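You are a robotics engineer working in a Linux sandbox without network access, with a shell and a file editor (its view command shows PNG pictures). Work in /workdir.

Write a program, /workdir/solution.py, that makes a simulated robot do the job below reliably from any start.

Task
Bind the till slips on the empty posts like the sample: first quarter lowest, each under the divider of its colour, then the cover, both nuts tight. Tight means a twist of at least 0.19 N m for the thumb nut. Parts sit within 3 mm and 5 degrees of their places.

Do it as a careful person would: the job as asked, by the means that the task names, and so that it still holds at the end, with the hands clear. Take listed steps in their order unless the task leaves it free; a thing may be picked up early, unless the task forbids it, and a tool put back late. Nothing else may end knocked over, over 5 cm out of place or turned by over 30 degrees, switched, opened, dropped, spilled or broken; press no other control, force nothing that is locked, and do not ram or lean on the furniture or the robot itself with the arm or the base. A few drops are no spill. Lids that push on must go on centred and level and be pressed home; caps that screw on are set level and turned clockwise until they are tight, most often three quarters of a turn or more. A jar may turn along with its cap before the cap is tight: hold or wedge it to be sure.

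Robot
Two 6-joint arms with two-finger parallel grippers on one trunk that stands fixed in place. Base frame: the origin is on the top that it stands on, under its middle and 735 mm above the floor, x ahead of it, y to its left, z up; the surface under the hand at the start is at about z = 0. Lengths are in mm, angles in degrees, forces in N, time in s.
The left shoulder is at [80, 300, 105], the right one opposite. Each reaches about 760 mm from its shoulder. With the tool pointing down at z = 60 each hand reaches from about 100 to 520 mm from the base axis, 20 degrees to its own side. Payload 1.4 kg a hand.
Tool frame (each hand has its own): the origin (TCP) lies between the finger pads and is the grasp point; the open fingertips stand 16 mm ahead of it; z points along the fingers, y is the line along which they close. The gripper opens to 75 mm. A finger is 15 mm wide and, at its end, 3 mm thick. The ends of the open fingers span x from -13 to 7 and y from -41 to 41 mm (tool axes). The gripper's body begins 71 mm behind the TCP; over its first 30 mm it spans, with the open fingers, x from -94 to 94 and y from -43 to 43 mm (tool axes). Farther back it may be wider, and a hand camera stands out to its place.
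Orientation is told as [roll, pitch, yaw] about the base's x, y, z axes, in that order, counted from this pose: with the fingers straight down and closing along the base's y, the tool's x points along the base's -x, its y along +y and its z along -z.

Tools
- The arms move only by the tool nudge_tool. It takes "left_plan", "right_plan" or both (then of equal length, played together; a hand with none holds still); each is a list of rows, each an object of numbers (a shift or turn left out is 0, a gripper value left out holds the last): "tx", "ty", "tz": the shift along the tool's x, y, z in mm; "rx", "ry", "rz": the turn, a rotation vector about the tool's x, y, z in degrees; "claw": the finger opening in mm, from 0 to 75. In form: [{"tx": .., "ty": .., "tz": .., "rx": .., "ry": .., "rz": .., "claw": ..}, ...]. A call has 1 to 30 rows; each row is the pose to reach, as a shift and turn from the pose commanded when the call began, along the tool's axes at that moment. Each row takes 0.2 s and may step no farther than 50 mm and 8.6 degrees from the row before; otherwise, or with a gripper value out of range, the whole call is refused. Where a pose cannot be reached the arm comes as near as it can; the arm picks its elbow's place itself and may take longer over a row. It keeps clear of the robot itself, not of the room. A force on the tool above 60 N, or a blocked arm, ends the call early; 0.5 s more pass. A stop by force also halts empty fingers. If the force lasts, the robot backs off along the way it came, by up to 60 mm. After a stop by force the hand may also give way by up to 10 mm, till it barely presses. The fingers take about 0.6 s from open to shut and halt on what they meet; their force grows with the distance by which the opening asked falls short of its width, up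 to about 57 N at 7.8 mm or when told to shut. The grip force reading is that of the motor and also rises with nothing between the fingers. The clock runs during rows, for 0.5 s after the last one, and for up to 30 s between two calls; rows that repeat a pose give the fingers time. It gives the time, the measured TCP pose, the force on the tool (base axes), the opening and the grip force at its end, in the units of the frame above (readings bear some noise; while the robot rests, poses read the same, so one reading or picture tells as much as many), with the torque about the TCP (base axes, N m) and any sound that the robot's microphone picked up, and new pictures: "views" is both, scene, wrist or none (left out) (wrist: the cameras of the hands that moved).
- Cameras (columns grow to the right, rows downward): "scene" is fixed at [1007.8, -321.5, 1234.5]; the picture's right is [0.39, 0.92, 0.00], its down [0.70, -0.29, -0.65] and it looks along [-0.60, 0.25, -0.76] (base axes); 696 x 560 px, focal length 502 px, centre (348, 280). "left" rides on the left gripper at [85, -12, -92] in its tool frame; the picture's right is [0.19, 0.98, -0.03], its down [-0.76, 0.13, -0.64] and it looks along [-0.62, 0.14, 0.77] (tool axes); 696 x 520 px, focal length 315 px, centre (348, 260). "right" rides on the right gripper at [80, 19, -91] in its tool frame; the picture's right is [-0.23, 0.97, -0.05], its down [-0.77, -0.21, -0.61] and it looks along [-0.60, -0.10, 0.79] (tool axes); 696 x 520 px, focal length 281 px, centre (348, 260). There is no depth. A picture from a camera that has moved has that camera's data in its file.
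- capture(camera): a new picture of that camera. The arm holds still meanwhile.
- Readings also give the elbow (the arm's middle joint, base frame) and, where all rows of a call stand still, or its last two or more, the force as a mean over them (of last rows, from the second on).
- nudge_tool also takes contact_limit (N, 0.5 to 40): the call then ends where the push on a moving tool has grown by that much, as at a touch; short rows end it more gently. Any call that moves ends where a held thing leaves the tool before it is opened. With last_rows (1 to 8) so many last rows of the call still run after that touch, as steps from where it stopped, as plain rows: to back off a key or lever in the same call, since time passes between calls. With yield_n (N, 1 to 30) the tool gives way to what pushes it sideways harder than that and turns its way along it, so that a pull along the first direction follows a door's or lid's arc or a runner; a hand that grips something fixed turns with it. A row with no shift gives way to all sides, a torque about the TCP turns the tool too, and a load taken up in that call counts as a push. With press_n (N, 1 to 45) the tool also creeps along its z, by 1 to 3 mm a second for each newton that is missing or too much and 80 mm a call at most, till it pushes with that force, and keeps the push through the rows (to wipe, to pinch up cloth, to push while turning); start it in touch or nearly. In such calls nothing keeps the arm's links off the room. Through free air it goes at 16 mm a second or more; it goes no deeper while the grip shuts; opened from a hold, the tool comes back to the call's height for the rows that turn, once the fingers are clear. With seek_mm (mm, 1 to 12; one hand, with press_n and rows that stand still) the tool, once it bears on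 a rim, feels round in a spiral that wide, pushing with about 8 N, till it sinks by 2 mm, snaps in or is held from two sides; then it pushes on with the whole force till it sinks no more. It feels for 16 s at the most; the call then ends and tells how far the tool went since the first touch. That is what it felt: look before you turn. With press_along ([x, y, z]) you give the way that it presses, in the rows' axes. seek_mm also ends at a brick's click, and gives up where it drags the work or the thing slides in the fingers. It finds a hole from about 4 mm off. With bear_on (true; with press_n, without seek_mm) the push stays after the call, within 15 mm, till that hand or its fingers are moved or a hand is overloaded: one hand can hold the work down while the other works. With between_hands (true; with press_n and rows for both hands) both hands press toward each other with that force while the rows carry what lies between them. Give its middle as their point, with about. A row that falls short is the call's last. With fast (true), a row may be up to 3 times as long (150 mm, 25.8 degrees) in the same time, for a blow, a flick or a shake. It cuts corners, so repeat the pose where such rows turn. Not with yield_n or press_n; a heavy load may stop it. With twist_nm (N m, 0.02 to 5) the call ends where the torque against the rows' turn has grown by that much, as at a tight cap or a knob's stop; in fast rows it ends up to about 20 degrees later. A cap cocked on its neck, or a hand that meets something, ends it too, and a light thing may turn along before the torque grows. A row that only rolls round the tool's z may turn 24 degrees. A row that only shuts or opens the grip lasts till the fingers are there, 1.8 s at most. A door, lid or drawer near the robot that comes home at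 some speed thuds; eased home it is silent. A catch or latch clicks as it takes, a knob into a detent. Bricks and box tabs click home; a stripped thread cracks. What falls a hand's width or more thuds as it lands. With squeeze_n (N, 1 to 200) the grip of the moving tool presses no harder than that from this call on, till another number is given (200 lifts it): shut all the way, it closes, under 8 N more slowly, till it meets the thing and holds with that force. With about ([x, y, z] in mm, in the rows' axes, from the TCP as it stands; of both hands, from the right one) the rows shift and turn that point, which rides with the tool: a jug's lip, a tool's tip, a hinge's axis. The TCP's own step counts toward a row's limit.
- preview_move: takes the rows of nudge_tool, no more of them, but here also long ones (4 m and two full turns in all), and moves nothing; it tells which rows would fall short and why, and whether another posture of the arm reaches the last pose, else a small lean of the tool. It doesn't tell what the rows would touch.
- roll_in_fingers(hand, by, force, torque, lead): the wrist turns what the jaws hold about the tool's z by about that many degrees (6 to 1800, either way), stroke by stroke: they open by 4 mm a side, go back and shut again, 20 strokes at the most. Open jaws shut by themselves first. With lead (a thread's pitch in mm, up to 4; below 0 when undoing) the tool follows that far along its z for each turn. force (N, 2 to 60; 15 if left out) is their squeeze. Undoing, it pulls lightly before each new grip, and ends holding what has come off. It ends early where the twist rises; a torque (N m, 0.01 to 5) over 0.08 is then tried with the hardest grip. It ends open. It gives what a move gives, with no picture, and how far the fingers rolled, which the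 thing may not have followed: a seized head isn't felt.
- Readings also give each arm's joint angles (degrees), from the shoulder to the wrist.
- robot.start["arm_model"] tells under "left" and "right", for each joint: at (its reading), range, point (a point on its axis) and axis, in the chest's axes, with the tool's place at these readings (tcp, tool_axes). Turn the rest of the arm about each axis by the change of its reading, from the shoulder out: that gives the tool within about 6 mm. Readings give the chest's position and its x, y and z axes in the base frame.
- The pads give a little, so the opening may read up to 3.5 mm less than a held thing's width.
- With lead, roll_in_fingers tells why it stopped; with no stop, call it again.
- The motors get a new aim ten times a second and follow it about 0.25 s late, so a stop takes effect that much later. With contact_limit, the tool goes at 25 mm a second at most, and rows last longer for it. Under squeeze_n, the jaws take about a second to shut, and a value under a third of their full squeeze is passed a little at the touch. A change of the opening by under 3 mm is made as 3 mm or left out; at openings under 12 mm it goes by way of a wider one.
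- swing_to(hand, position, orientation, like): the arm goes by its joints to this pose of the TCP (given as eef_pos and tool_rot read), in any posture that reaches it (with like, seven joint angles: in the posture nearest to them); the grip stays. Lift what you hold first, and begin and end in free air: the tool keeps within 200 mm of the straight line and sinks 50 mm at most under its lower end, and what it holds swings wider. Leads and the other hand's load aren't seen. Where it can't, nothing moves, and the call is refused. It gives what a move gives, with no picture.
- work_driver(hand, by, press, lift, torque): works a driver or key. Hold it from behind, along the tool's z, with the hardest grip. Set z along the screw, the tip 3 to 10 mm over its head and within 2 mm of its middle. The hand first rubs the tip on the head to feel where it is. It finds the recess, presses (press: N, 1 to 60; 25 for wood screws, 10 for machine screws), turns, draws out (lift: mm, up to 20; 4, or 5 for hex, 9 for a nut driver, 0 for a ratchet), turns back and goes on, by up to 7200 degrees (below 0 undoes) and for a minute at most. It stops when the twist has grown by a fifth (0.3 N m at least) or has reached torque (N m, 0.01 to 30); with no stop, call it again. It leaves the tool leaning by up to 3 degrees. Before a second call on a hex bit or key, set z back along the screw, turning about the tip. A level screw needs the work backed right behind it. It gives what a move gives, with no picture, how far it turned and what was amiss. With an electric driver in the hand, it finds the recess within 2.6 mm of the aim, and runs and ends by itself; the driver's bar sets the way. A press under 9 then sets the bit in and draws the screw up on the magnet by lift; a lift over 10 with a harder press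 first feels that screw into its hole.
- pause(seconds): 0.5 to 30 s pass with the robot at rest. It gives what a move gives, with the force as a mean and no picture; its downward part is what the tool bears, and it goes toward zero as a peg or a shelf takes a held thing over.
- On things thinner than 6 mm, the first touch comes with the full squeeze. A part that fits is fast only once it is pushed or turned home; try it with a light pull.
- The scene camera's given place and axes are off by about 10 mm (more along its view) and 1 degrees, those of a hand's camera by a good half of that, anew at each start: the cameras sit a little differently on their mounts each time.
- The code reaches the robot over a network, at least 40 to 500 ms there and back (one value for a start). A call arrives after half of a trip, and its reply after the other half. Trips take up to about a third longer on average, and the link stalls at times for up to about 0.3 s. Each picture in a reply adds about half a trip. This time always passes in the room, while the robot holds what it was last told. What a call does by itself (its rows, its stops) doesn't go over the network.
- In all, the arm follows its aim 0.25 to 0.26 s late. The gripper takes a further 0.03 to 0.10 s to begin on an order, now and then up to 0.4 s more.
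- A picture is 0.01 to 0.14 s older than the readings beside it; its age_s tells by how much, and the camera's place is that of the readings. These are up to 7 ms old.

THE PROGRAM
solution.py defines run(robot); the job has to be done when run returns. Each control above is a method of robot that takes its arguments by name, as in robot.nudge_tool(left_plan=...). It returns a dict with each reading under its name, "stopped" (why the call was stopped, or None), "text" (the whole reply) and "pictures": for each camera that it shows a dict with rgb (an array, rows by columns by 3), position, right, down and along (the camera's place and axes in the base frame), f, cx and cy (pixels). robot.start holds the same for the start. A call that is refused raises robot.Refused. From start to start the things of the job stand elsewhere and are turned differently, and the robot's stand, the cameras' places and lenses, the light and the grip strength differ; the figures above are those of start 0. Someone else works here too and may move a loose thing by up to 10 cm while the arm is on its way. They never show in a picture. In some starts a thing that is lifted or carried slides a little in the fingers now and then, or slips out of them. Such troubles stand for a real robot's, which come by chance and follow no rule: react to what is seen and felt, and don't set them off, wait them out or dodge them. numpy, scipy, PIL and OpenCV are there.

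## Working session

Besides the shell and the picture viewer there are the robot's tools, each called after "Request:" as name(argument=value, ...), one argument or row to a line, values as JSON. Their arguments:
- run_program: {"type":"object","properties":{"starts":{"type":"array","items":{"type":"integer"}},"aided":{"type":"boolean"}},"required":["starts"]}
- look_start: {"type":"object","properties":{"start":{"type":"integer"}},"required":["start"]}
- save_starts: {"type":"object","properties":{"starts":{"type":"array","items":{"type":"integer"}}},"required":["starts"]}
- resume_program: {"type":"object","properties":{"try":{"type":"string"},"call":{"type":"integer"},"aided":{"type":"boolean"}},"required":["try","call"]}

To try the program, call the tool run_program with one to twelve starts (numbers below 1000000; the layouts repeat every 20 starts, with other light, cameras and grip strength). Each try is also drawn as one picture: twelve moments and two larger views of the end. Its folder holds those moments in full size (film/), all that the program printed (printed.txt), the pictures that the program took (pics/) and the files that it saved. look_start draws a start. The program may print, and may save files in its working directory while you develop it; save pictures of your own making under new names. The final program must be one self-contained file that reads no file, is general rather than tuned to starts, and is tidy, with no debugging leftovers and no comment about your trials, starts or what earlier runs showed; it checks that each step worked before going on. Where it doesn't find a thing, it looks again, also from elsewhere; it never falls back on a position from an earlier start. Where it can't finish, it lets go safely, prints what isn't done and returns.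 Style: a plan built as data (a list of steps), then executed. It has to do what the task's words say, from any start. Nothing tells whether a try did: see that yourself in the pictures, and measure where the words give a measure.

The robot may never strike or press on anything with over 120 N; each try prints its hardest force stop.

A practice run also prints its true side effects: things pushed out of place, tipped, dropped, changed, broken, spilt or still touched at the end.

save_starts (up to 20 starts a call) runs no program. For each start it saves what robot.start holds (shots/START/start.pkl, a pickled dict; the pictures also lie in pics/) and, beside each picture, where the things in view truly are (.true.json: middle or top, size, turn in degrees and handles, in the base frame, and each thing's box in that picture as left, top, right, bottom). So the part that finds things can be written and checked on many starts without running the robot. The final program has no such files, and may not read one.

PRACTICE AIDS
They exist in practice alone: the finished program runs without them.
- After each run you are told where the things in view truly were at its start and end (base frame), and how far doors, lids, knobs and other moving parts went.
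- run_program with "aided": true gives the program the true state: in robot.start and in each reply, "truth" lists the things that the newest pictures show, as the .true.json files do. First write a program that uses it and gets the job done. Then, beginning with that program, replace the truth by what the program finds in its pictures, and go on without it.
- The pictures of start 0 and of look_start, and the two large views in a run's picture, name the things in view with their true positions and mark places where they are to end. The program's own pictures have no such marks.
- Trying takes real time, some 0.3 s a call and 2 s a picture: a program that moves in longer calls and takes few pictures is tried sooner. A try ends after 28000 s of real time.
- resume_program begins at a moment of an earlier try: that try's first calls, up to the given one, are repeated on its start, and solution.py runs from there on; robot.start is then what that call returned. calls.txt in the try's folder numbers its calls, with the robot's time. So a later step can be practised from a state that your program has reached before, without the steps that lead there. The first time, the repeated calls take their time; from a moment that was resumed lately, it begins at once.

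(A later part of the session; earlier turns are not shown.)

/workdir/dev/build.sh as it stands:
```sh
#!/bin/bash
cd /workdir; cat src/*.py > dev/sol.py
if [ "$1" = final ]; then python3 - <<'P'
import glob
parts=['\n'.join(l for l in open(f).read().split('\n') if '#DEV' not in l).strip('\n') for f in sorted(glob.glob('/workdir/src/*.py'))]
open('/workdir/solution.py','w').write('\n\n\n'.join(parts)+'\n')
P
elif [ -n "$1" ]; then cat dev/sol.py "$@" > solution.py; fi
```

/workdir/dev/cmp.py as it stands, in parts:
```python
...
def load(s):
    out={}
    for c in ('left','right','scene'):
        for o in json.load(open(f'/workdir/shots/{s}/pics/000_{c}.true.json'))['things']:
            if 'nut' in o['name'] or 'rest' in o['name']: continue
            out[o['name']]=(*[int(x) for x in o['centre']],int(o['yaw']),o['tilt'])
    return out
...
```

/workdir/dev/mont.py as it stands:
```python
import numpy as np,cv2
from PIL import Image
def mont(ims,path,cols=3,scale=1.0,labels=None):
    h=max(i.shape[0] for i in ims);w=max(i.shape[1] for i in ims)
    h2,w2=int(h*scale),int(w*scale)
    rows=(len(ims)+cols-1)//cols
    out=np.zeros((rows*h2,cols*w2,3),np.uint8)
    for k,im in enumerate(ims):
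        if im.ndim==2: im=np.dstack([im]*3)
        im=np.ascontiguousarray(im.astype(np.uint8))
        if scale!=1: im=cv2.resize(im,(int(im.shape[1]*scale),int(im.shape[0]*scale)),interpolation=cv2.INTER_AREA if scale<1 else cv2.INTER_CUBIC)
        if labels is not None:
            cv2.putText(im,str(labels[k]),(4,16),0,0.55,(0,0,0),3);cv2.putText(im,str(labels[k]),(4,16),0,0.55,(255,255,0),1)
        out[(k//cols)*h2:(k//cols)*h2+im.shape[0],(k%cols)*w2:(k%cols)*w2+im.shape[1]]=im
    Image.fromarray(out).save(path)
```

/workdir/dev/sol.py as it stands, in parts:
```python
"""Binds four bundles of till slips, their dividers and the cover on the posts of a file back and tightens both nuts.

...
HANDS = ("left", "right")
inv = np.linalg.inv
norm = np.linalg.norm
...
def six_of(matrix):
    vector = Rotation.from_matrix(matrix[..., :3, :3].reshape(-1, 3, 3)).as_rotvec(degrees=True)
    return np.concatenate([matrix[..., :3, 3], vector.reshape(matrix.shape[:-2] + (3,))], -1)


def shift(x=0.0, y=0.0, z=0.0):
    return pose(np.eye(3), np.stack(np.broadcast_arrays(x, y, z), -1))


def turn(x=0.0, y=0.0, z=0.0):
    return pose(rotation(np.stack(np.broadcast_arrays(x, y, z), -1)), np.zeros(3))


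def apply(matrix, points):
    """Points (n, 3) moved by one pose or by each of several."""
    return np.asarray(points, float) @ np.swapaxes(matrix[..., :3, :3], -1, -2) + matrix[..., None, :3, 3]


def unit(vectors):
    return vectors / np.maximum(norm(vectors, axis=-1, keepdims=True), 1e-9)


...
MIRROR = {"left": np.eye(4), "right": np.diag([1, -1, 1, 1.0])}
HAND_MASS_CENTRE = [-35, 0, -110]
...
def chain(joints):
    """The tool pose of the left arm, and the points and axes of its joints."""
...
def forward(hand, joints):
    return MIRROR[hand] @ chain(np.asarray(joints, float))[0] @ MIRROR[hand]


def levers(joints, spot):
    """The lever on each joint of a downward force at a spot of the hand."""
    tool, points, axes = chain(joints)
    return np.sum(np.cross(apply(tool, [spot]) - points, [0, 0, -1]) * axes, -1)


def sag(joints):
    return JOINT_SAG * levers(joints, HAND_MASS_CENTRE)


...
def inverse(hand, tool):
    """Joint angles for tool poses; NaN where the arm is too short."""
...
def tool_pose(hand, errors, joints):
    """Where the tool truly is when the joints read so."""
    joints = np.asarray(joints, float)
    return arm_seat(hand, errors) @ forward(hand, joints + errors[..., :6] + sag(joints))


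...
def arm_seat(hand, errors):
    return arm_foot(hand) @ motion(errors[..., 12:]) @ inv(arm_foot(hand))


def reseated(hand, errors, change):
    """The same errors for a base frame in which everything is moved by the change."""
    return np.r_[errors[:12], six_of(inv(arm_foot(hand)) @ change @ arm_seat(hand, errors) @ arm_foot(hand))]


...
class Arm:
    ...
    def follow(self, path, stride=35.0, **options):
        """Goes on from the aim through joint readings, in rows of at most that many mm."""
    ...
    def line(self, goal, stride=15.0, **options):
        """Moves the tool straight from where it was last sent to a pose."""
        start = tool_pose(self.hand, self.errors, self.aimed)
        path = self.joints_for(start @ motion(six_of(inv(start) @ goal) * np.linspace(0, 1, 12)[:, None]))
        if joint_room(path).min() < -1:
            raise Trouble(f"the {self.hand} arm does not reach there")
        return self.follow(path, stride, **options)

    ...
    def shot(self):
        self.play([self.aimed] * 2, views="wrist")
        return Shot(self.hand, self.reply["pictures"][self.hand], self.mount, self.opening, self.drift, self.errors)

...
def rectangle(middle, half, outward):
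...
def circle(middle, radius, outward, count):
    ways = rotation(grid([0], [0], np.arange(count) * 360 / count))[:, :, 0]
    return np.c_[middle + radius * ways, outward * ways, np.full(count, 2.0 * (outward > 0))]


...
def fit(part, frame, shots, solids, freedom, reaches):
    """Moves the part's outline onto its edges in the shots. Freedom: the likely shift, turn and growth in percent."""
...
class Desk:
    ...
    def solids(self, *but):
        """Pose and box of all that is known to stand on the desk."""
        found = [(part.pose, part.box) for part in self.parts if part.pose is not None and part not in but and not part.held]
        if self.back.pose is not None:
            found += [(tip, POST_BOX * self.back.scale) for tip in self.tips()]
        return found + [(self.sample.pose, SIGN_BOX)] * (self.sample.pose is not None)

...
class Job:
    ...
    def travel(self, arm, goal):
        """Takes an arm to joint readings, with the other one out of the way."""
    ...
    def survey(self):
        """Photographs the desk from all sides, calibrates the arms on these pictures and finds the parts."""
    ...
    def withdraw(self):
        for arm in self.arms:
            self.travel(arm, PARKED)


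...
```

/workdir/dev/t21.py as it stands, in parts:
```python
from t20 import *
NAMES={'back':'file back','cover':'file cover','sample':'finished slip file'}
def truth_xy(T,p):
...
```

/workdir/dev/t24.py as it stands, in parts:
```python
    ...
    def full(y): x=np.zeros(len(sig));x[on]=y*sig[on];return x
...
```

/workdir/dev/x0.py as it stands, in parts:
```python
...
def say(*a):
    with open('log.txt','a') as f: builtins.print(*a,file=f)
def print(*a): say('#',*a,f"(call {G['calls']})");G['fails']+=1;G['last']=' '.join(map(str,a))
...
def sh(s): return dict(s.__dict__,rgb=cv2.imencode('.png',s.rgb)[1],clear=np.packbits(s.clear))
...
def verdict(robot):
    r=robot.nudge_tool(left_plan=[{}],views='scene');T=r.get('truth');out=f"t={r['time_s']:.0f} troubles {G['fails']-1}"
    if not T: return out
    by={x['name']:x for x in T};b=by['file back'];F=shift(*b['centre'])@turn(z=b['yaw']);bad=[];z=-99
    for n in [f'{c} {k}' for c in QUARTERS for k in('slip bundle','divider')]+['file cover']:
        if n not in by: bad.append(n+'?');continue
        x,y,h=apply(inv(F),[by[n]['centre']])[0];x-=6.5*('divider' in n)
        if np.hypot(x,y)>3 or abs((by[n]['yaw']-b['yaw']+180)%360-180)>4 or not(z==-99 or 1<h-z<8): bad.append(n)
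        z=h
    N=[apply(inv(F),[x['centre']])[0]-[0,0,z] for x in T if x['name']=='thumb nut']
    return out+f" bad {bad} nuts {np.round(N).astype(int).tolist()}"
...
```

```bash
cd /workdir/dev; cat vn.py; python3 vn.py 038_start63814 80 81 82 83 85 86 90 94 96
```

```text
import pickle,sys,glob
sys.path.insert(0,'/workdir/dev')
import sol
from sol import *
from mont import mont
sol.note=lambda *a:None
np.set_printoptions(precision=1,suppress=True,linewidth=200,floatmode='fixed')
def load(f):
    r=pickle.load(open(f,'rb'));d=Desk();d.palette=r['palette']
    for p,v in zip(d.parts,r['parts']): p.__dict__.update(v)
    d.stack=[p for n in r['stack'] for p in d.parts if p.name==n];S=[]
    for v in r['shots']:
        s=Shot.__new__(Shot);s.__dict__=dict(v);s.rgb=cv2.imdecode(v['rgb'],1);s.clear=np.unpackbits(v['clear'])[:s.rgb[...,0].size].reshape(s.rgb.shape[:2])>0;S.append(s)
    return r['tag'],[p for p in d.parts if p.name==r['part']['name']][0],Match(**r['match']),S,d
def draw(p,m,s):
    im=s.rgb.copy();im[~s.clear]=im[~s.clear]*.6+(0,0,70)
    for x,f,n in zip(s.project(apply(m.pose,p.outline()[:,:3]*p.scale)),m.found,m.seen):
        if n: cv2.circle(im,tuple(map(int,np.round(x))),2,(0,255,0) if f>n/2 else (255,0,0),-1)
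    return im
if __name__=='__main__':
    ims=[];L=[]
    for a in sys.argv[1:]:
        if not a.isdigit(): run=sorted(glob.glob(f'/workdir/runs/*{a}'))[-1];continue
        t,p,m,S,d=load(f'{run}/n{int(a):03d}.pkl');ims+=[draw(p,m,s) for s in S[-2:]];L+=[f"{run[-8:]} {a} {t} {p.name}"]*len(S[-2:])
    mont(ims,'/workdir/v/a.png',2 if len(ims)<5 else 3,.9 if len(ims)<5 else .65,L)
```

View /workdir/v/a.png

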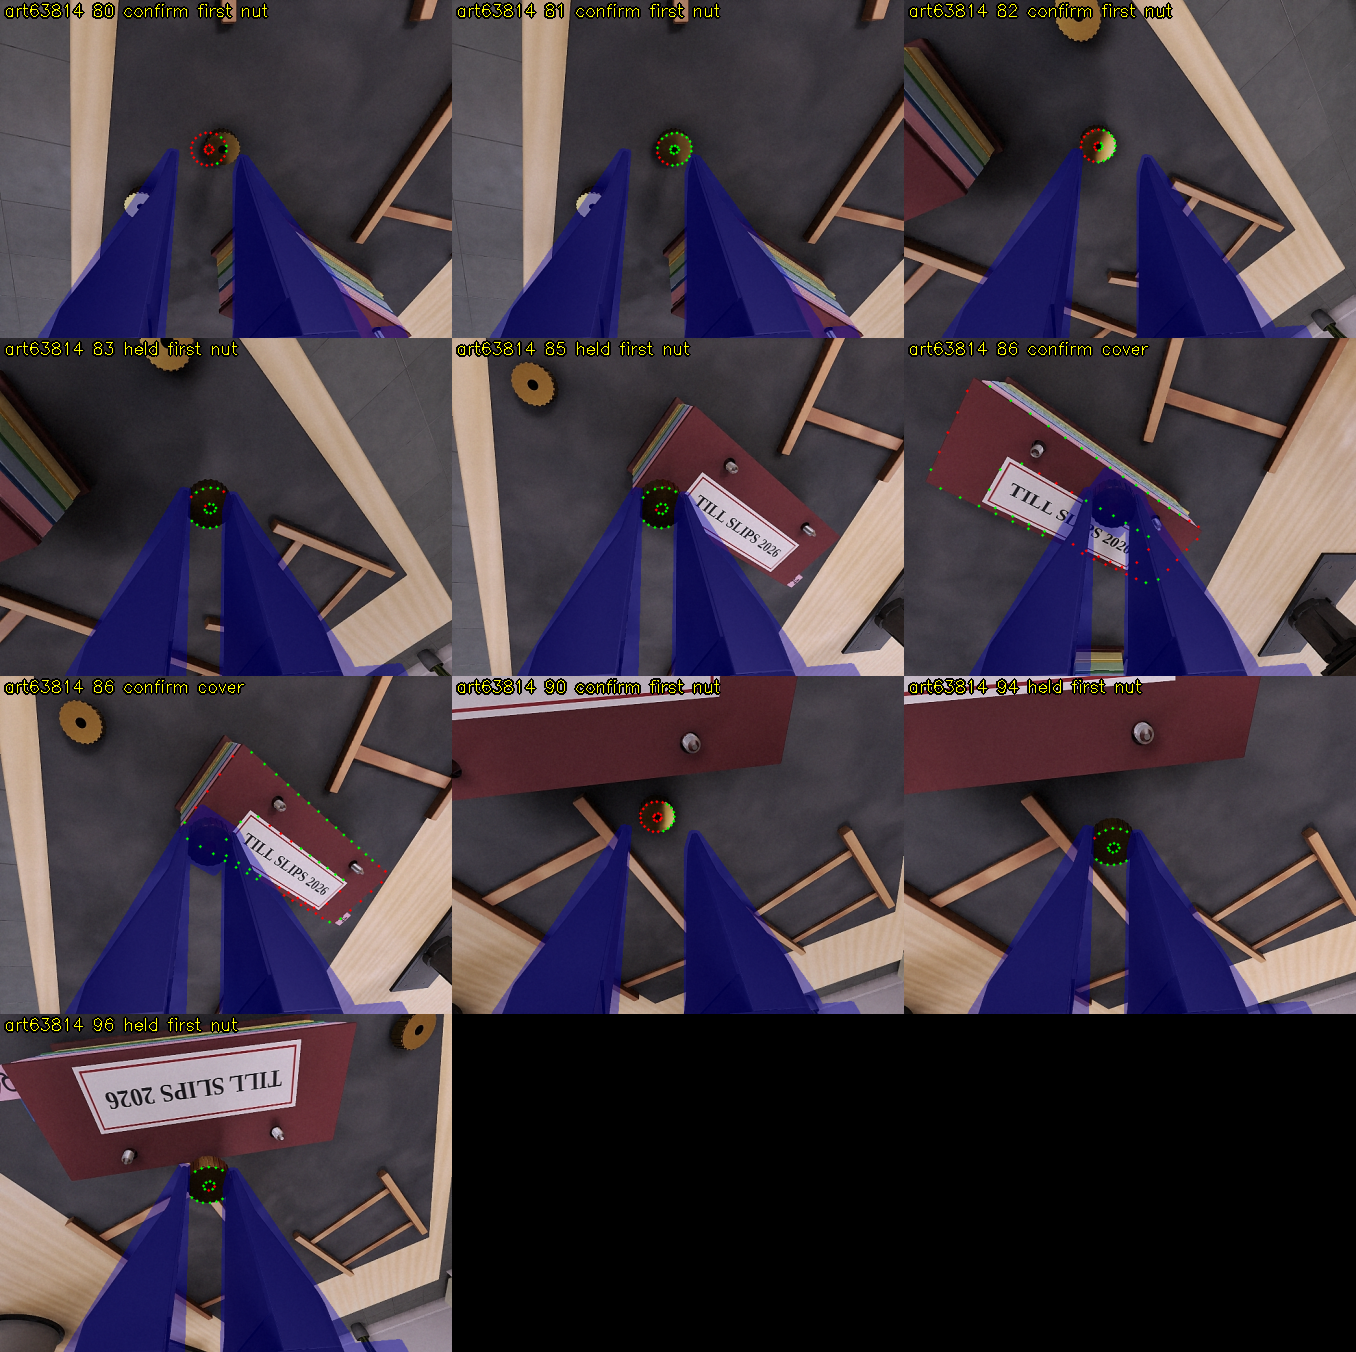

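```bash
cd /workdir; grep -v settle runs/038_start63814/log.txt | grep -E "confirm|sits|leg|peck" | head -64 | cut -c1-110 | sed 's/  */ /g'; ls runs/*/survey.pkl | wc -l
```

```text
 leg yellow bundle left off 0 lean 0 roll 0 last False cost 4.5 at [430.2 236.1 9.4] call 50
 0 confirm yellow bundle [ 0.4 -0.2 -0.3 0.0 -0.0 -0.0] sh 1.00 1.00 n 56 dt 0.07 
 leg yellow bundle left off 0 lean -7 roll 0 last True cost 1.1 at [197.8 622.2 5.7] call 67
 2 confirm yellow bundle [-2.2 -0.3 0.3 -0.1 0.4 -0.1] sh 1.00 1.00 n 57 dt 0.09 
 6 confirm back [-1.1 0.5 0.3 -0.0 -0.0 0.1] sh 1.00 1.00 n 28 dt 0.07 
 peck short -0.1 at [ 0.9 -0.2 8.0] [0.0 0.0 0.0] F [1.2, -0.4, 0.0]
 7 sits yellow bundle [-0.9 -0.7 0.0 -0.0 0.0 0.1] sh 1.00 1.00 n 32 dt 0.08 
 leg blue divider right off -17 lean -7 roll 0 last False cost 7.4 at [ 297.7 -153.4 13.4] call 90
 8 confirm blue divider [ 0.9 0.1 -0.2 -0.3 -0.1 0.1] sh 1.00 1.00 n 64 dt 0.09 
 leg yellow divider left off 0 lean -7 roll 0 last True cost 1.1 at [260.2 -36.7 9.8] call 106
 10 confirm yellow divider [-0.5 1.5 -0.6 0.2 0.4 -0.0] sh 1.00 1.00 n 56 dt 0.17 
 14 confirm yellow bundle [ 0.1 0.6 -0.0 0.0 0.0 -0.1] sh 1.00 1.00 n 30 dt 0.08 
 peck short -0.1 at [ 0.8 -0.7 8.0] [-0.0 -0.0 0.0] F [1.4, 0.1, 0.6]
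 15 sits yellow divider [-1.0 0.2 -0.1 -0.0 0.0 0.0] sh 1.00 1.00 n 34 dt 0.08 
 leg green bundle left off 17 lean -28 roll 0 last False cost 6.8 at [576.5 538.4 9.1] call 131
 16 confirm green bundle [10.3 3.4 2.1 -0.5 0.2 -0.1] sh 1.00 1.00 n 55 dt 0.04 
 leg green bundle left off 17 lean -28 roll 0 last False cost 6.4 at [565.6 538.2 11.4] call 134
 17 confirm green bundle [-6.2 -2.4 -1.3 0.2 -0.1 0.0] sh 1.00 0.95 n 58 dt 0.03 
 leg green bundle left off 17 lean -28 roll 0 last False cost 6.5 at [572.2 538.7 10.0] call 137
 18 confirm green bundle [ 0.9 1.8 0.4 -0.1 0.0 -0.1] sh 1.00 1.00 n 57 dt 0.03 
 leg green bundle left off 0 lean -7 roll 0 last True cost 1.0 at [179.2 656.5 5.7] call 154
 20 confirm green bundle [-0.4 -0.4 0.5 0.4 0.4 -0.4] sh 1.00 1.00 n 55 dt 0.06 
 24 confirm yellow divider [ 0.5 -0.0 0.1 -0.0 -0.0 -0.1] sh 1.00 1.00 n 30 dt 0.11 
 peck short -0.6 at [ 1.4 -0.9 8.5] [0.0 0.0 0.0] F [1.2, -0.9, -0.1]
 25 sits green bundle [-0.2 0.1 -0.2 -0.0 -0.0 -0.1] sh 0.97 1.00 n 35 dt 0.05 
 leg green divider right off 50 lean 0 roll 0 last False cost 8.1 at [ 497.7 -161.0 12.6] call 177
 26 confirm green divider [-0.2 0.9 -0.5 -0.3 0.1 0.0] sh 1.00 1.00 n 64 dt 0.20 
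 leg green divider left off 0 lean -7 roll 0 last True cost 1.7 at [160.7 -42.5 -0.5] call 193
 28 confirm green divider [ 1.3 1.6 -0.3 0.3 0.1 0.8] sh 0.97 1.00 n 55 dt 0.18 
 32 confirm green bundle [ 0.2 0.3 -0.1 -0.0 -0.0 -0.0] sh 1.00 1.00 n 29 dt 0.05 
 peck short 1.3 at [ 0.4 -0.5 6.7] [0.0 0.0 0.0] F [1.0, 0.6, 0.3]
 33 sits green divider [-1.1 -0.2 -0.1 -0.0 -0.0 0.4] sh 0.97 1.00 n 36 dt 0.14 
 leg blue bundle left off 0 lean -7 roll 0 last True cost 1.8 at [543.4 398.6 9.7] call 218
 34 confirm blue bundle [-2.9 2.0 0.3 -0.1 0.4 0.0] sh 0.26 0.33 n 57 dt 0.04 NO
 35 confirm blue bundle [-2.5 -6.1 0.7 0.1 0.3 -0.0] sh 1.00 1.00 n 57 dt 0.05 
 leg blue bundle left off 0 lean -7 roll 0 last True cost 1.5 at [536.9 399.8 10.4] call 221
 36 confirm blue bundle [ 0.0 -0.0 -0.0 0.0 0.0 -0.0] sh 1.00 1.00 n 57 dt 0.05 
 leg blue bundle left off 0 lean -7 roll 0 last True cost 2.5 at [536.9 399.8 10.4] call 227
 37 confirm blue bundle [ 0.1 -5.3 -0.3 0.1 -0.1 -1.4] sh 0.67 0.11 n 57 dt 0.04 NO
 38 confirm blue bundle [ 8.8 -5.5 -0.4 -0.3 -0.1 -1.4] sh 0.65 0.22 n 55 dt 0.04 NO
 leg blue bundle left off 0 lean -7 roll 0 last True cost 1.9 at [532.4 426.1 9.6] call 243
 40 confirm blue bundle [-2.9 1.6 0.4 -0.1 0.2 -0.5] sh 0.28 0.33 n 57 dt 0.05 NO
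 41 confirm blue bundle [-2.8 -6.4 0.8 0.0 -0.1 -0.2] sh 1.00 1.00 n 58 dt 0.05 
 leg blue bundle left off 0 lean -7 roll 0 last True cost 1.7 at [525.5 427.6 10.4] call 246
 42 confirm blue bundle [ 0.0 -0.0 0.0 0.0 0.0 -0.0] sh 1.00 1.00 n 58 dt 0.05 
 46 confirm green divider [ 1.1 0.6 0.3 -0.0 -0.0 -0.1] sh 1.00 1.00 n 39 dt 0.07 
 peck short 0.2 at [ 1.1 -0.7 7.7] [ 0.0 -0.0 0.0] F [4.1, -1.8, 1.7]
 47 sits blue bundle [-0.6 0.5 -0.3 -0.0 0.0 -0.1] sh 1.00 1.00 n 35 dt 0.04 
 leg blue divider left off 0 lean -7 roll 0 last True cost 1.3 at [198.2 153.9 -0.5] call 268
 48 confirm blue divider [-2.2 -1.0 0.0 -0.1 -0.2 0.2] sh 0.97 1.00 n 56 dt 0.07 
 52 confirm blue bundle [ 0.3 -0.6 0.1 -0.0 -0.0 0.1] sh 1.00 1.00 n 32 dt 0.04 
 peck short -0.7 at [ 1.6 -1.0 8.6] [0.0 0.0 0.0] F [1.2, -0.8, 1.2]
 53 sits blue divider [-0.8 0.9 -0.2 -0.0 -0.0 -0.2] sh 1.00 1.00 n 34 dt 0.10 
 leg pink bundle left off -33 lean 14 roll 0 last False cost 5.4 at [588.8 228.2 9.4] call 292
 54 confirm pink bundle [ 3.5 -4.7 -0.4 0.1 -0.6 0.2] sh 0.07 0.50 n 64 dt 0.12 NO
 55 confirm pink bundle [ 3.4 9.6 0.3 -0.1 -0.2 -0.0] sh 1.00 1.00 n 64 dt 0.11 
 leg pink bundle left off 0 lean 14 roll 0 last False cost 4.7 at [578.6 228.3 9.6] call 295
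 56 confirm pink bundle [-0.7 -2.2 0.0 0.0 0.0 -0.0] sh 1.00 1.00 n 61 dt 0.11 
 leg pink bundle left off 0 lean -7 roll 0 last True cost 1.0 at [197.5 585.9 5.7] call 311
 58 confirm pink bundle [-1.4 -0.2 0.5 -0.1 0.3 -0.1] sh 1.00 1.00 n 56 dt 0.10 
 62 confirm blue divider [ 0.7 -0.8 -0.2 -0.0 -0.0 0.1] sh 1.00 0.80 n 37 dt 0.05 
 peck short -1.6 at [ 1.5 -0.9 9.5] [-0.0 0.0 -0.0] F [3.1, -1.9, 1.1]
 63 sits pink bundle [-0.6 -0.1 0.2 -0.0 0.0 -0.0] sh 0.97 1.00 n 37 dt 0.08 
 leg pink divider left off -17 lean 7 roll 0 last False cost 7.1 at [ 314.9 -161.4 9.1] call 333
50
```

```bash
cd /workdir/dev; cat > res.py <<'E'
import pickle,sys,glob,os
sys.path.insert(0,'/workdir/dev')
from sol import *
rows=[]
for run in sorted(glob.glob('/workdir/runs/0[23]*')):
    fs=sorted(glob.glob(run+'/n*.pkl'))
    if not fs: continue
    first=None;touched=set()
    for f in fs:
        try: r=pickle.load(open(f,'rb'))
        except Exception as e: continue
        if first is None: first={p['name']:p['pose'] for p in r['parts']}
        n=r['part']['name']
        if r['tag']!='confirm': touched.add(n);continue
        if n in touched or n=='back' or len(r['shots'])!=1: continue
        m=r['match']
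        if m['found'].sum()<0.75*m['seen'].sum(): continue
        s=r['shots'][0];d=m['pose'][:3,3]-first[n][:3,3]
        if norm(d)>16: continue
        q=s['joints'];P=apply(MIRROR[s['hand']],chain(q)[1]);rad=unit((P[3]-P[0])*[1,1,0]);tan=np.cross([0,0,1],rad)
        rows.append((os.path.basename(run),os.path.basename(f),s['hand'],n,q,np.array([d@rad,d@tan*(1 if s['hand']=='left' else -1),d[2]]),levers(q,HAND_MASS_CENTRE)))
pickle.dump(rows,open('res.pkl','wb'));print(len(rows))
E
time python3 res.py; cat > res2.py <<'E'
import pickle,numpy as np,cv2
rows=pickle.load(open('res.pkl','rb'))
rows=[r for r in rows if 'bundle' in r[3] or 'nut' in r[3]]
Q=np.array([r[4] for r in rows]);D=np.array([r[5] for r in rows]);L=np.array([r[6] for r in rows])
X=dict(J2=Q[:,1],J3=Q[:,2],J4=Q[:,3],J6=Q[:,5],lever4=L[:,3],lever5=L[:,4])
im=np.full((600,1560,3),255,np.uint8)
for i,(k,x) in enumerate(X.items()):
  for j in range(2):
    x0,y0=i*260,j*300;cv2.rectangle(im,(x0,y0),(x0+259,y0+299),0);cv2.line(im,(x0,y0+150),(x0+259,y0+150),(200,200,200))
    cv2.putText(im,f"{'rad tan'.split()[j]} vs {k} {x.min():.0f}..{x.max():.0f}",(x0+4,y0+14),0,.45,0)
    for r,a,b in zip(rows,x,D[:,j]): cv2.circle(im,(int(x0+10+240*(a-x.min())/np.ptp(x)),int(y0+150-11*b)),2,(0,0,255) if '63814' in r[0] else (255,0,0),-1)
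cv2.imwrite('../v/a.png',im)
E
python3 res2.py
```

```text
302
real	0m11.515s
user	0m1.432s
sys	0m1.582s
```

View /workdir/v/a.png

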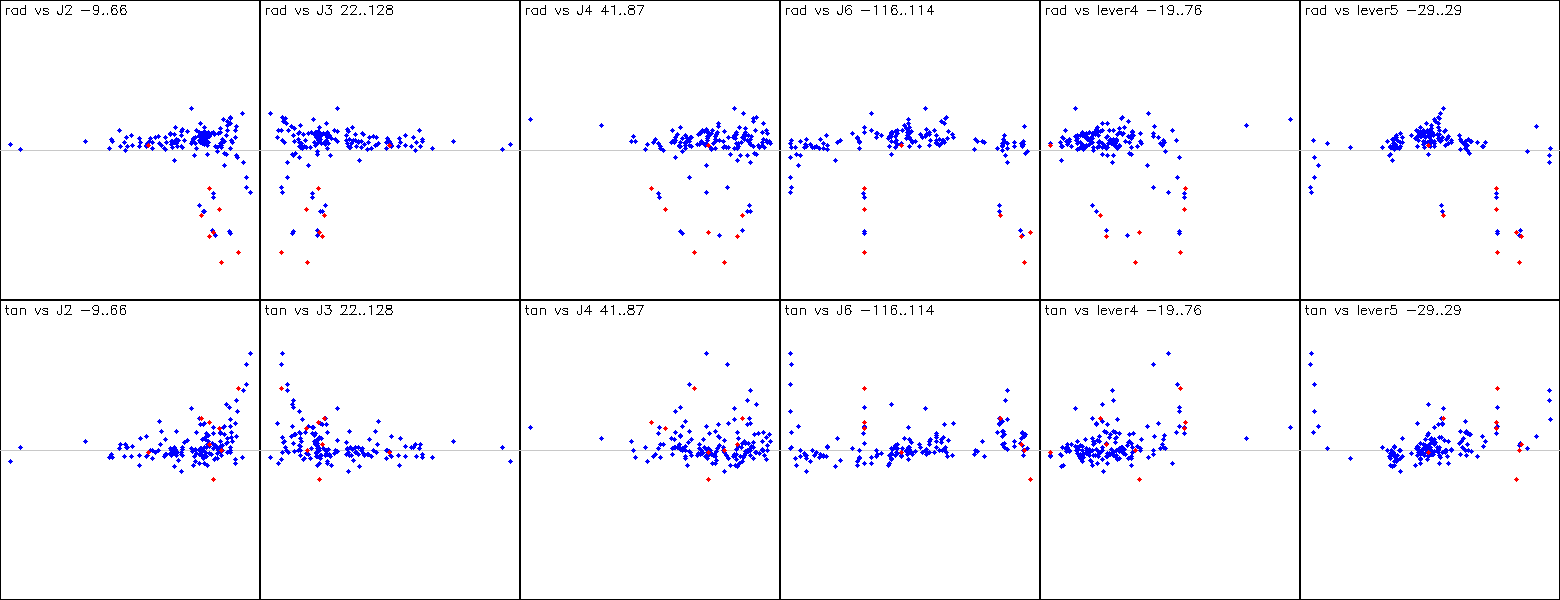

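```bash
cd /workdir/dev; cat > res3.py <<'E'
import pickle,sys
from sol import *
np.set_printoptions(precision=1,suppress=True,linewidth=200,floatmode='fixed')
rows=pickle.load(open('res.pkl','rb'))
out=[]
for r in rows:
    s=pickle.load(open(f'/workdir/runs/{r[0]}/{r[1]}','rb'))['shots'][0]
    read=forward(s['hand'],s['joints']);e=(s['tool']-read)[:3,3]
    q=s['joints'];P=apply(MIRROR[s['hand']],chain(q)[1]);rad=unit((P[3]-P[0])*[1,1,0]);tan=np.cross([0,0,1],rad)*(1 if s['hand']=='left' else -1)
    out.append((r,np.array([e@rad,e@tan,e[2]]),read[:3,3]))
pickle.dump(out,open('res3.pkl','wb'))
for r,e,p in out:
    if norm(r[5][:2])>4.3 and 'divider' not in r[3]: print(r[0][4:],r[1][1:4],r[2][0],r[3][:9],r[4].round().astype(int),'res',r[5],'err',e,'%.0f'%norm(e),'-> %.0f'%norm(e-r[5]),p.round().astype(int))
E=np.array([norm(e-r[5]) for r,e,p in out]);print(np.percentile(E,[10,50,75,90,95,99,100]))
E
python3 res3.py | sed 's/  */ /g'
```

```text
start108 031 l green bun [ -16 66 28 75 113 -116] res [-3.9 8.8 4.4] err [ 6.3 -3.3 10.7] 13 -> 17 [579 558 51]
start108 032 l green bun [ -16 65 27 79 113 -115] res [-3.4 7.8 4.5] err [ 6.5 -3.2 10.4] 13 -> 16 [568 550 59]
start111 028 r blue bund [ 7 48 52 80 89 15] res [3.8 3.7 0.1] err [-0.5 0.6 0.1] 1 -> 5 [ 479 -231 59]
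start108 019 l green bun [ -16 65 30 72 113 -116] res [-2.5 6.0 3.3] err [ 6.3 -3.0 10.8] 13 -> 15 [585 557 51]
start108 055 l pink bund [-5 64 30 83 68 93] res [-1.1 5.4 4.1] err [ 4.9 -1.6 7.7] 9 -> 10 [584 240 50]
start108 056 l pink bund [-7 62 32 83 68 91] res [-0.5 4.5 3.4] err [ 4.8 -1.5 7.7] 9 -> 9 [582 260 57]
start114 016 l green bun [-32 60 32 70 66 -44] res [-7.6 2.1 2.6] err [ 14.6 -11.9 8.6] 21 -> 27 [537 550 50]
start114 017 l green bun [-32 55 41 66 66 -45] res [-4.3 2.1 1.5] err [ 14.5 -11.7 9.0] 21 -> 25 [531 547 56]
start114 034 l blue bund [-15 52 44 83 96 85] res [-5.6 2.4 1.7] err [19.2 -9.6 5.4] 22 -> 28 [526 401 54]
start114 035 l blue bund [-16 51 47 83 96 85] res [-5.0 2.8 1.7] err [19.3 -9.4 5.2] 22 -> 27 [518 402 57]
start115 056 r cover [-3 45 55 78 92 4] res [-5.3 -0.8 2.9] err [ 21.9 -15.8 3.3] 27 -> 31 [ 481 -321 64]
start114 016 l green bun [-32 60 33 70 66 -45] res [-7.4 3.9 1.7] err [ 14.6 -12.4 8.0] 21 -> 28 [537 552 50]
start114 033 l blue bund [-15 52 45 83 96 85] res [-5.6 2.3 1.5] err [ 19.3 -10.0 4.8] 22 -> 28 [524 401 54]
start114 034 l blue bund [-15 52 45 83 96 85] res [-5.6 2.3 1.5] err [ 19.3 -10.0 4.8] 22 -> 28 [524 401 54]
start114 047 l pink bund [ -1 55 43 77 76 108] res [-7.7 0.4 1.6] err [ 15.3 -10.7 5.1] 19 -> 26 [579 226 54]
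start114 048 l pink bund [ -3 55 43 82 76 106] res [-7.3 0.6 1.5] err [ 15.6 -10.2 3.9] 19 -> 25 [562 243 59]
start118 056 r cover [ 5 39 64 74 92 -1] res [ 2.2 -4.3 0.3] err [-13.4 -2.6 -4.0] 14 -> 16 [ 463 -273 72]
start120 048 r cover [31 51 42 80 93 22] res [-2.8 -5.1 0.5] err [ 4.4 -8.3 -2.4] 10 -> 8 [453 -57 70]
start63814 016 l green bun [-32 63 27 73 66 -44] res [-9.3 5.6 2.2] err [ 15.0 -13.1 7.6] 21 -> 31 [541 552 51]
start63814 018 l green bun [-32 57 38 67 66 -45] res [-5.4 2.0 1.4] err [ 15.0 -12.9 8.0] 21 -> 26 [534 550 54]
start63814 035 l blue bund [-15 51 46 82 96 86] res [-6.0 2.9 0.6] err [ 19.7 -10.5 4.6] 23 -> 29 [526 399 55]
start63814 036 l blue bund [-15 51 46 82 96 86] res [-6.0 2.9 0.6] err [ 19.7 -10.5 4.6] 23 -> 29 [526 399 55]
start63814 055 l pink bund [ 1 57 39 78 76 109] res [-10.2 -0.1 0.3] err [ 15.5 -11.4 4.5] 20 -> 28 [587 211 56]
start63814 056 l pink bund [ -3 54 45 81 76 106] res [-7.9 0.5 0.3] err [ 16.1 -10.6 3.2] 19 -> 27 [560 240 58]
start63814 081 l first nut [ 25 55 44 75 76 114] res [-7.5 -2.7 -1.0] err [ 15.1 -12.0 3.3] 20 -> 25 [507 7 55]
[ 6.1 11.3 16.7 23.2 26.8 29.2 31.1]
```

```bash
cd /workdir/dev; cat > res4.py <<'E'
from vn import *
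out=pickle.load(open('res3.pkl','rb'))
seen=set()
for r,e,p in out:
    if norm(r[5][:2])>4.3 and 'bundle' in r[3] and r[0] in ('038_start63814',)+tuple(x[0][0] for x in out if 'start108' in x[0][0]):
        t,part,m,S,d=load(f'/workdir/runs/{r[0]}/{r[1]}');s=S[0]
        st=sorted(glob.glob(f'/workdir/runs/{r[0]}/state*.pkl'))[0];A=pickle.load(open(st,'rb'))[0][HANDS.index(s.hand)]['errors']
        if r[0] not in seen: seen.add(r[0]);print(r[0],A)
        first={p['name']:p['pose'] for p in pickle.load(open(f'/workdir/runs/{r[0]}/n000.pkl','rb'))['parts']}[part.name]
        m=fit(part,m.pose,S,d.solids(part),(9,9,9,5,5,5,.01),(3,2,1.5,1))
        obs=six_of(inv(first)@m.pose)
        q=s.joints;base=arm_seat(s.hand,A)@forward(s.hand,q+A[:6]+sag(q))
        def app(dq):
            true=arm_seat(s.hand,A)@forward(s.hand,q+A[:6]+sag(q)+dq);return six_of(inv(first)@base@inv(true)@first)
        true=first@inv(m.pose)@base
        print(r[1][1:4],'obs',obs,'dq',inverse(s.hand,inv(arm_seat(s.hand,A))@true)-q-A[:6]-sag(q),'sag',sag(q),'if 0:',app(-A[:6]-sag(q)))
E
python3 res4.py | sed 's/  */ /g'
```

```text
025_start108 [ 0.4 0.3 0.2 -2.6 0.4 -0.8 -0.1 9.3 5.7 -0.1 -0.2 -0.1 -3.0 -0.3 5.8 0.1 -1.3 -0.0]
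031 obs [ 6.1 7.2 4.8 -0.4 -0.1 0.9] dq [ 0.9 3.2 -5.4 2.6 0.1 -0.0] sag [ 0.0 0.7 0.1 0.1 -0.2 0.0] if 0: [ 1.0 -9.7 -7.6 -0.6 -0.7 -1.1]
032 obs [ 5.5 6.3 4.8 -0.3 -0.1 0.8] dq [ 0.8 2.1 -3.2 1.3 -0.0 -0.1] sag [ 0.0 0.7 0.1 0.1 -0.2 -0.0] if 0: [ 1.1 -10.3 -7.3 -0.6 -0.7 -1.1]
028_start108 [ 0.4 0.4 0.0 -2.5 0.4 -0.8 0.1 9.2 5.5 -0.1 -0.2 -0.1 -3.0 0.1 5.5 0.2 -1.4 -0.0]
019 obs [ 4.3 4.7 3.5 -0.4 -0.1 0.8] dq [ 0.6 1.5 -2.2 1.0 -0.0 -0.2] sag [ 0.0 0.7 0.1 0.2 -0.2 0.0] if 0: [ 1.0 -9.5 -8.0 -0.5 -0.7 -1.1]
055 obs [ 5.5 0.9 4.2 -0.5 -0.1 0.8] dq [ 0.6 3.8 -6.4 3.3 -0.1 -0.2] sag [ 0.0 0.7 0.1 0.0 0.2 -0.0] if 0: [ -1.5 -8.3 -10.3 -1.6 -0.7 -1.1]
056 obs [ 4.5 0.5 3.4 -0.5 -0.1 0.6] dq [ 0.5 2.6 -4.2 2.2 -0.1 -0.2] sag [ 0.0 0.7 0.1 0.0 0.2 -0.0] if 0: [ -1.0 -8.3 -10.4 -1.6 -0.7 -1.1]
038_start63814 [ 1.7 -0.4 -0.3 -4.5 0.7 2.6 1.1 -5.2 11.6 -0.2 -0.1 -0.1 -1.6 1.2 3.1 0.4 -0.1 0.0]
016 obs [10.3 3.4 2.1 -0.5 0.2 -0.1] dq [0.5 nan nan nan 0.0 0.7] sag [ 0.0 0.7 0.1 0.2 0.1 -0.0] if 0: [-23.5 -3.5 3.0 -2.3 2.2 0.6]
018 obs [ 5.0 2.8 1.2 -0.4 0.2 -0.2] dq [ 0.2 4.3 -7.9 3.9 0.0 0.4] sag [ 0.0 0.7 0.1 0.2 0.1 -0.0] if 0: [-23.4 -3.9 3.8 -2.3 2.2 0.6]
035 obs [-2.5 -6.1 0.7 0.1 0.3 -0.0] dq [ 0.2 2.9 -5.1 2.4 -0.3 0.2] sag [ 0.0 0.6 0.1 0.0 0.0 -0.0] if 0: [10.4 25.5 1.1 4.7 0.8 0.9]
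036 obs [-2.5 -6.1 0.7 0.1 0.3 -0.0] dq [ 0.2 2.9 -5.1 2.4 -0.3 0.2] sag [ 0.0 0.6 0.1 0.0 0.0 -0.0] if 0: [10.4 25.5 1.1 4.7 0.8 0.9]
055 obs [ 3.4 9.6 0.3 -0.0 -0.2 -0.0] dq [ -0.1 6.8 -13.0 6.2 -0.2 -0.1] sag [ 0.0 0.7 0.1 0.1 0.2 -0.0] if 0: [-18.5 -14.7 1.3 -3.7 0.8 0.9]
056 obs [ 2.7 7.4 0.3 -0.0 -0.2 -0.0] dq [-0.0 3.6 -6.5 2.9 -0.2 0.0] sag [0.0 0.6 0.1 0.0 0.2 0.0] if 0: [-16.6 -17.1 1.3 -3.9 0.4 0.8]
```

```bash
cd /workdir/dev; cat > res5.py <<'E'
from vn import *
import json,os
done=set()
for run in sorted(glob.glob('/workdir/runs/0[23]*'))[::-1]:
    n=int(run.split('start')[1]);st=sorted(glob.glob(run+'/state*.pkl'),key=lambda f:int(f.split('state')[1][:-4]))
    if not st or n in done: continue
    arms,parts,*_=pickle.load(open(st[0],'rb'));done.add(n)
    T={}
    for f in glob.glob(f'/workdir/shots/{200+n%20}/pics/*.true.json'):
        for o in json.load(open(f))['things']: T[o['name']]=o
    a,b=[],[]
    for p in parts:
        k={'back':'file back','sample':'finished slip file'}.get(p['name'],p['name'].replace('bundle','slip bundle'))
        if k in T and p['kind'] in('bundle','back'): a.append(p['pose'][:2,3]);b.append(T[k]['centre'][:2])
    M=cv2.estimateAffinePartial2D(np.array(b),np.array(a),method=cv2.LMEDS)[0];a=np.array(a);b=np.array(b);yaw=np.degrees(np.arctan2(M[1,0],M[0,0]))
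    F=shift(*a.mean(0))@turn(z=yaw)@shift(*-b.mean(0))
    o=[]
    for h,A in zip(HANDS,arms):
        e=reseated(h,A['errors'],inv(F));e[0]-=e[17]*(1 if h=='left' else -1);o+=[e[:6],e[12:14]]
    print(n,'%.3f'%np.hypot(*M[:,0]),*o)
E
python3 res5.py | sort -n | sed 's/  */ /g'
```

```text
100 0.999 [-0.5 0.5 0.3 0.4 -1.9 -2.4] [3.6 0.5] [-0.0 -0.1 0.3 -2.1 -0.7 0.8] [-6.9 -0.8]
101 0.999 [0.2 0.1 0.1 1.0 0.4 0.9] [5.9 1.3] [-0.6 0.3 0.3 0.9 -1.8 -1.6] [6.2 1.0]
102 0.999 [-0.3 0.3 -0.1 2.0 -1.1 -2.0] [ 8.7 -0.4] [ 0.6 0.5 0.0 -2.1 1.6 0.5] [-7.4 1.3]
103 1.002 [-0.2 -0.3 0.0 -0.8 -0.6 -0.5] [-3.4 0.1] [-0.0 -0.3 0.3 -1.9 0.2 -0.2] [-7.7 0.8]
104 1.000 [-0.2 -0.2 0.2 -0.3 -1.0 1.5] [-0.2 2.6] [-0.3 0.2 0.2 1.8 -1.1 0.1] [ 8.8 -1.2]
105 1.002 [-0.4 0.0 0.4 1.6 -1.0 0.7] [8.5 0.9] [ 0.3 0.1 0.3 -3.0 1.6 -1.3] [-11.9 3.1]
106 1.000 [ 0.1 0.1 0.3 -1.5 0.3 -0.3] [-4.9 -0.8] [ 0.5 0.1 0.4 0.3 1.2 -3.5] [2.6 2.6]
107 0.999 [ 0.0 0.6 0.3 0.1 -0.3 4.5] [-0.1 3.2] [-0.0 0.3 0.4 -0.6 -0.5 -4.2] [-2.2 1.8]
108 0.998 [-0.0 0.4 0.0 -2.5 0.4 -0.8] [-10.3 -2.2] [-0.4 0.2 0.2 -1.6 -1.6 1.6] [-5.4 -3.1]
109 0.000 [178.8 0.3 0.2 1.8 -0.6 3.0] [654.0 -31.2] [-179.0 0.3 0.3 -1.4 -0.1 -0.0] [ 654.8 1171.7]
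110 1.002 [-0.2 -0.0 0.1 -3.4 -0.9 0.1] [-12.9 1.4] [ 0.3 0.4 -0.2 -0.8 0.9 0.7] [-3.6 -0.8]
111 0.999 [-0.4 -0.5 0.6 -0.6 -1.4 0.8] [0.1 1.5] [ 0.3 0.2 -0.2 -0.2 1.0 -1.1] [-1.2 1.2]
112 1.000 [-0.7 -0.0 -0.3 -1.8 -2.3 -1.6] [-8.2 2.1] [-0.3 -0.3 0.0 -3.5 -1.3 -1.6] [-13.1 -0.2]
113 0.999 [ 0.5 0.1 -0.3 1.9 1.4 1.1] [ 6.6 -1.2] [-0.3 0.5 -0.1 -1.7 -1.4 -1.4] [-7.5 -1.1]
114 1.001 [ 0.4 -0.4 -0.4 -4.4 0.7 2.6] [-20.0 -0.1] [-0.6 0.2 0.5 -1.9 -1.5 3.6] [-5.5 -4.0]
115 1.000 [ 0.2 0.1 -0.0 -0.1 1.1 5.6] [0.0 1.6] [-0.8 -0.0 -0.2 -5.5 -1.4 1.3] [-23.7 2.5]
116 1.001 [-0.2 -0.3 0.3 -2.8 0.1 -4.3] [-10.1 -5.3] [-0.3 0.5 0.3 3.3 -1.1 -4.3] [16.0 0.8]
117 1.000 [ 0.9 0.1 0.7 -0.2 3.3 2.8] [ 2.6 -3.1] [-0.3 -0.2 0.2 2.5 -0.5 -3.8] [11.1 1.6]
118 0.999 [ 0.2 0.3 0.7 1.2 0.8 -0.6] [ 8.3 -1.8] [-0.3 0.2 0.0 2.6 -2.1 3.4] [11.6 -5.3]
119 1.001 [ 0.1 -0.2 0.4 -3.3 0.3 -0.2] [-11.8 -1.0] [ 0.3 0.4 0.5 2.5 1.2 -0.6] [12.0 1.5]
120 1.002 [-0.6 0.7 0.4 0.1 -2.0 -2.3] [ 3.0 -0.4] [ 0.0 -0.3 0.3 -2.0 -0.5 0.6] [-5.6 -2.5]
63814 1.000 [ 0.4 -0.4 -0.3 -4.5 0.7 2.6] [-20.7 -0.2] [-0.7 0.3 0.3 -1.8 -1.6 3.3] [-5.6 -3.3]
86056 1.003 [-0.2 -0.4 0.0 -2.5 0.0 -3.2] [-10.0 -5.5] [-0.3 0.5 0.3 3.4 -1.0 -4.3] [16.0 0.7]
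```

```bash
cd /workdir/dev
cat > x_sweep.py <<'E'

def run(robot):
    job=Job(robot);job.survey();out=[]
    for arm in job.arms:
        for j1,j6,lean in ((30,100,0),(0,-100,22)):
            first=True
            for j3 in (80,68,60,54,48,43,38,33,28):
                qs=np.array([[j1,j2,j3,180-lean-j2-j3,90,j6] for j2 in np.arange(10,80,.5)]);qs[:,3]=np.minimum(qs[:,3],84)
                q=qs[np.abs(tool_pose(arm.hand,arm.errors,qs)[:,2,3]-150).argmin()]
                try:
                    if first: job.travel(arm,q);first=False
                    else: arm.follow([q])
                    s=arm.shot();out.append((sh(s),{k:v for k,v in arm.reply.items() if k.startswith(arm.hand)},q))
                except Trouble as t: say(t)
    job.withdraw()
    pickle.dump(([sh(s) for _,_,s in job.views],out,{a.hand:a.errors for a in job.arms},{k:v for k,v in robot.start.items() if k!='pictures'}),open('sweep.pkl','wb'))
E
cd ..; dev/build.sh dev/x0.py dev/x_sweep.py
```

```text
(no output)
```

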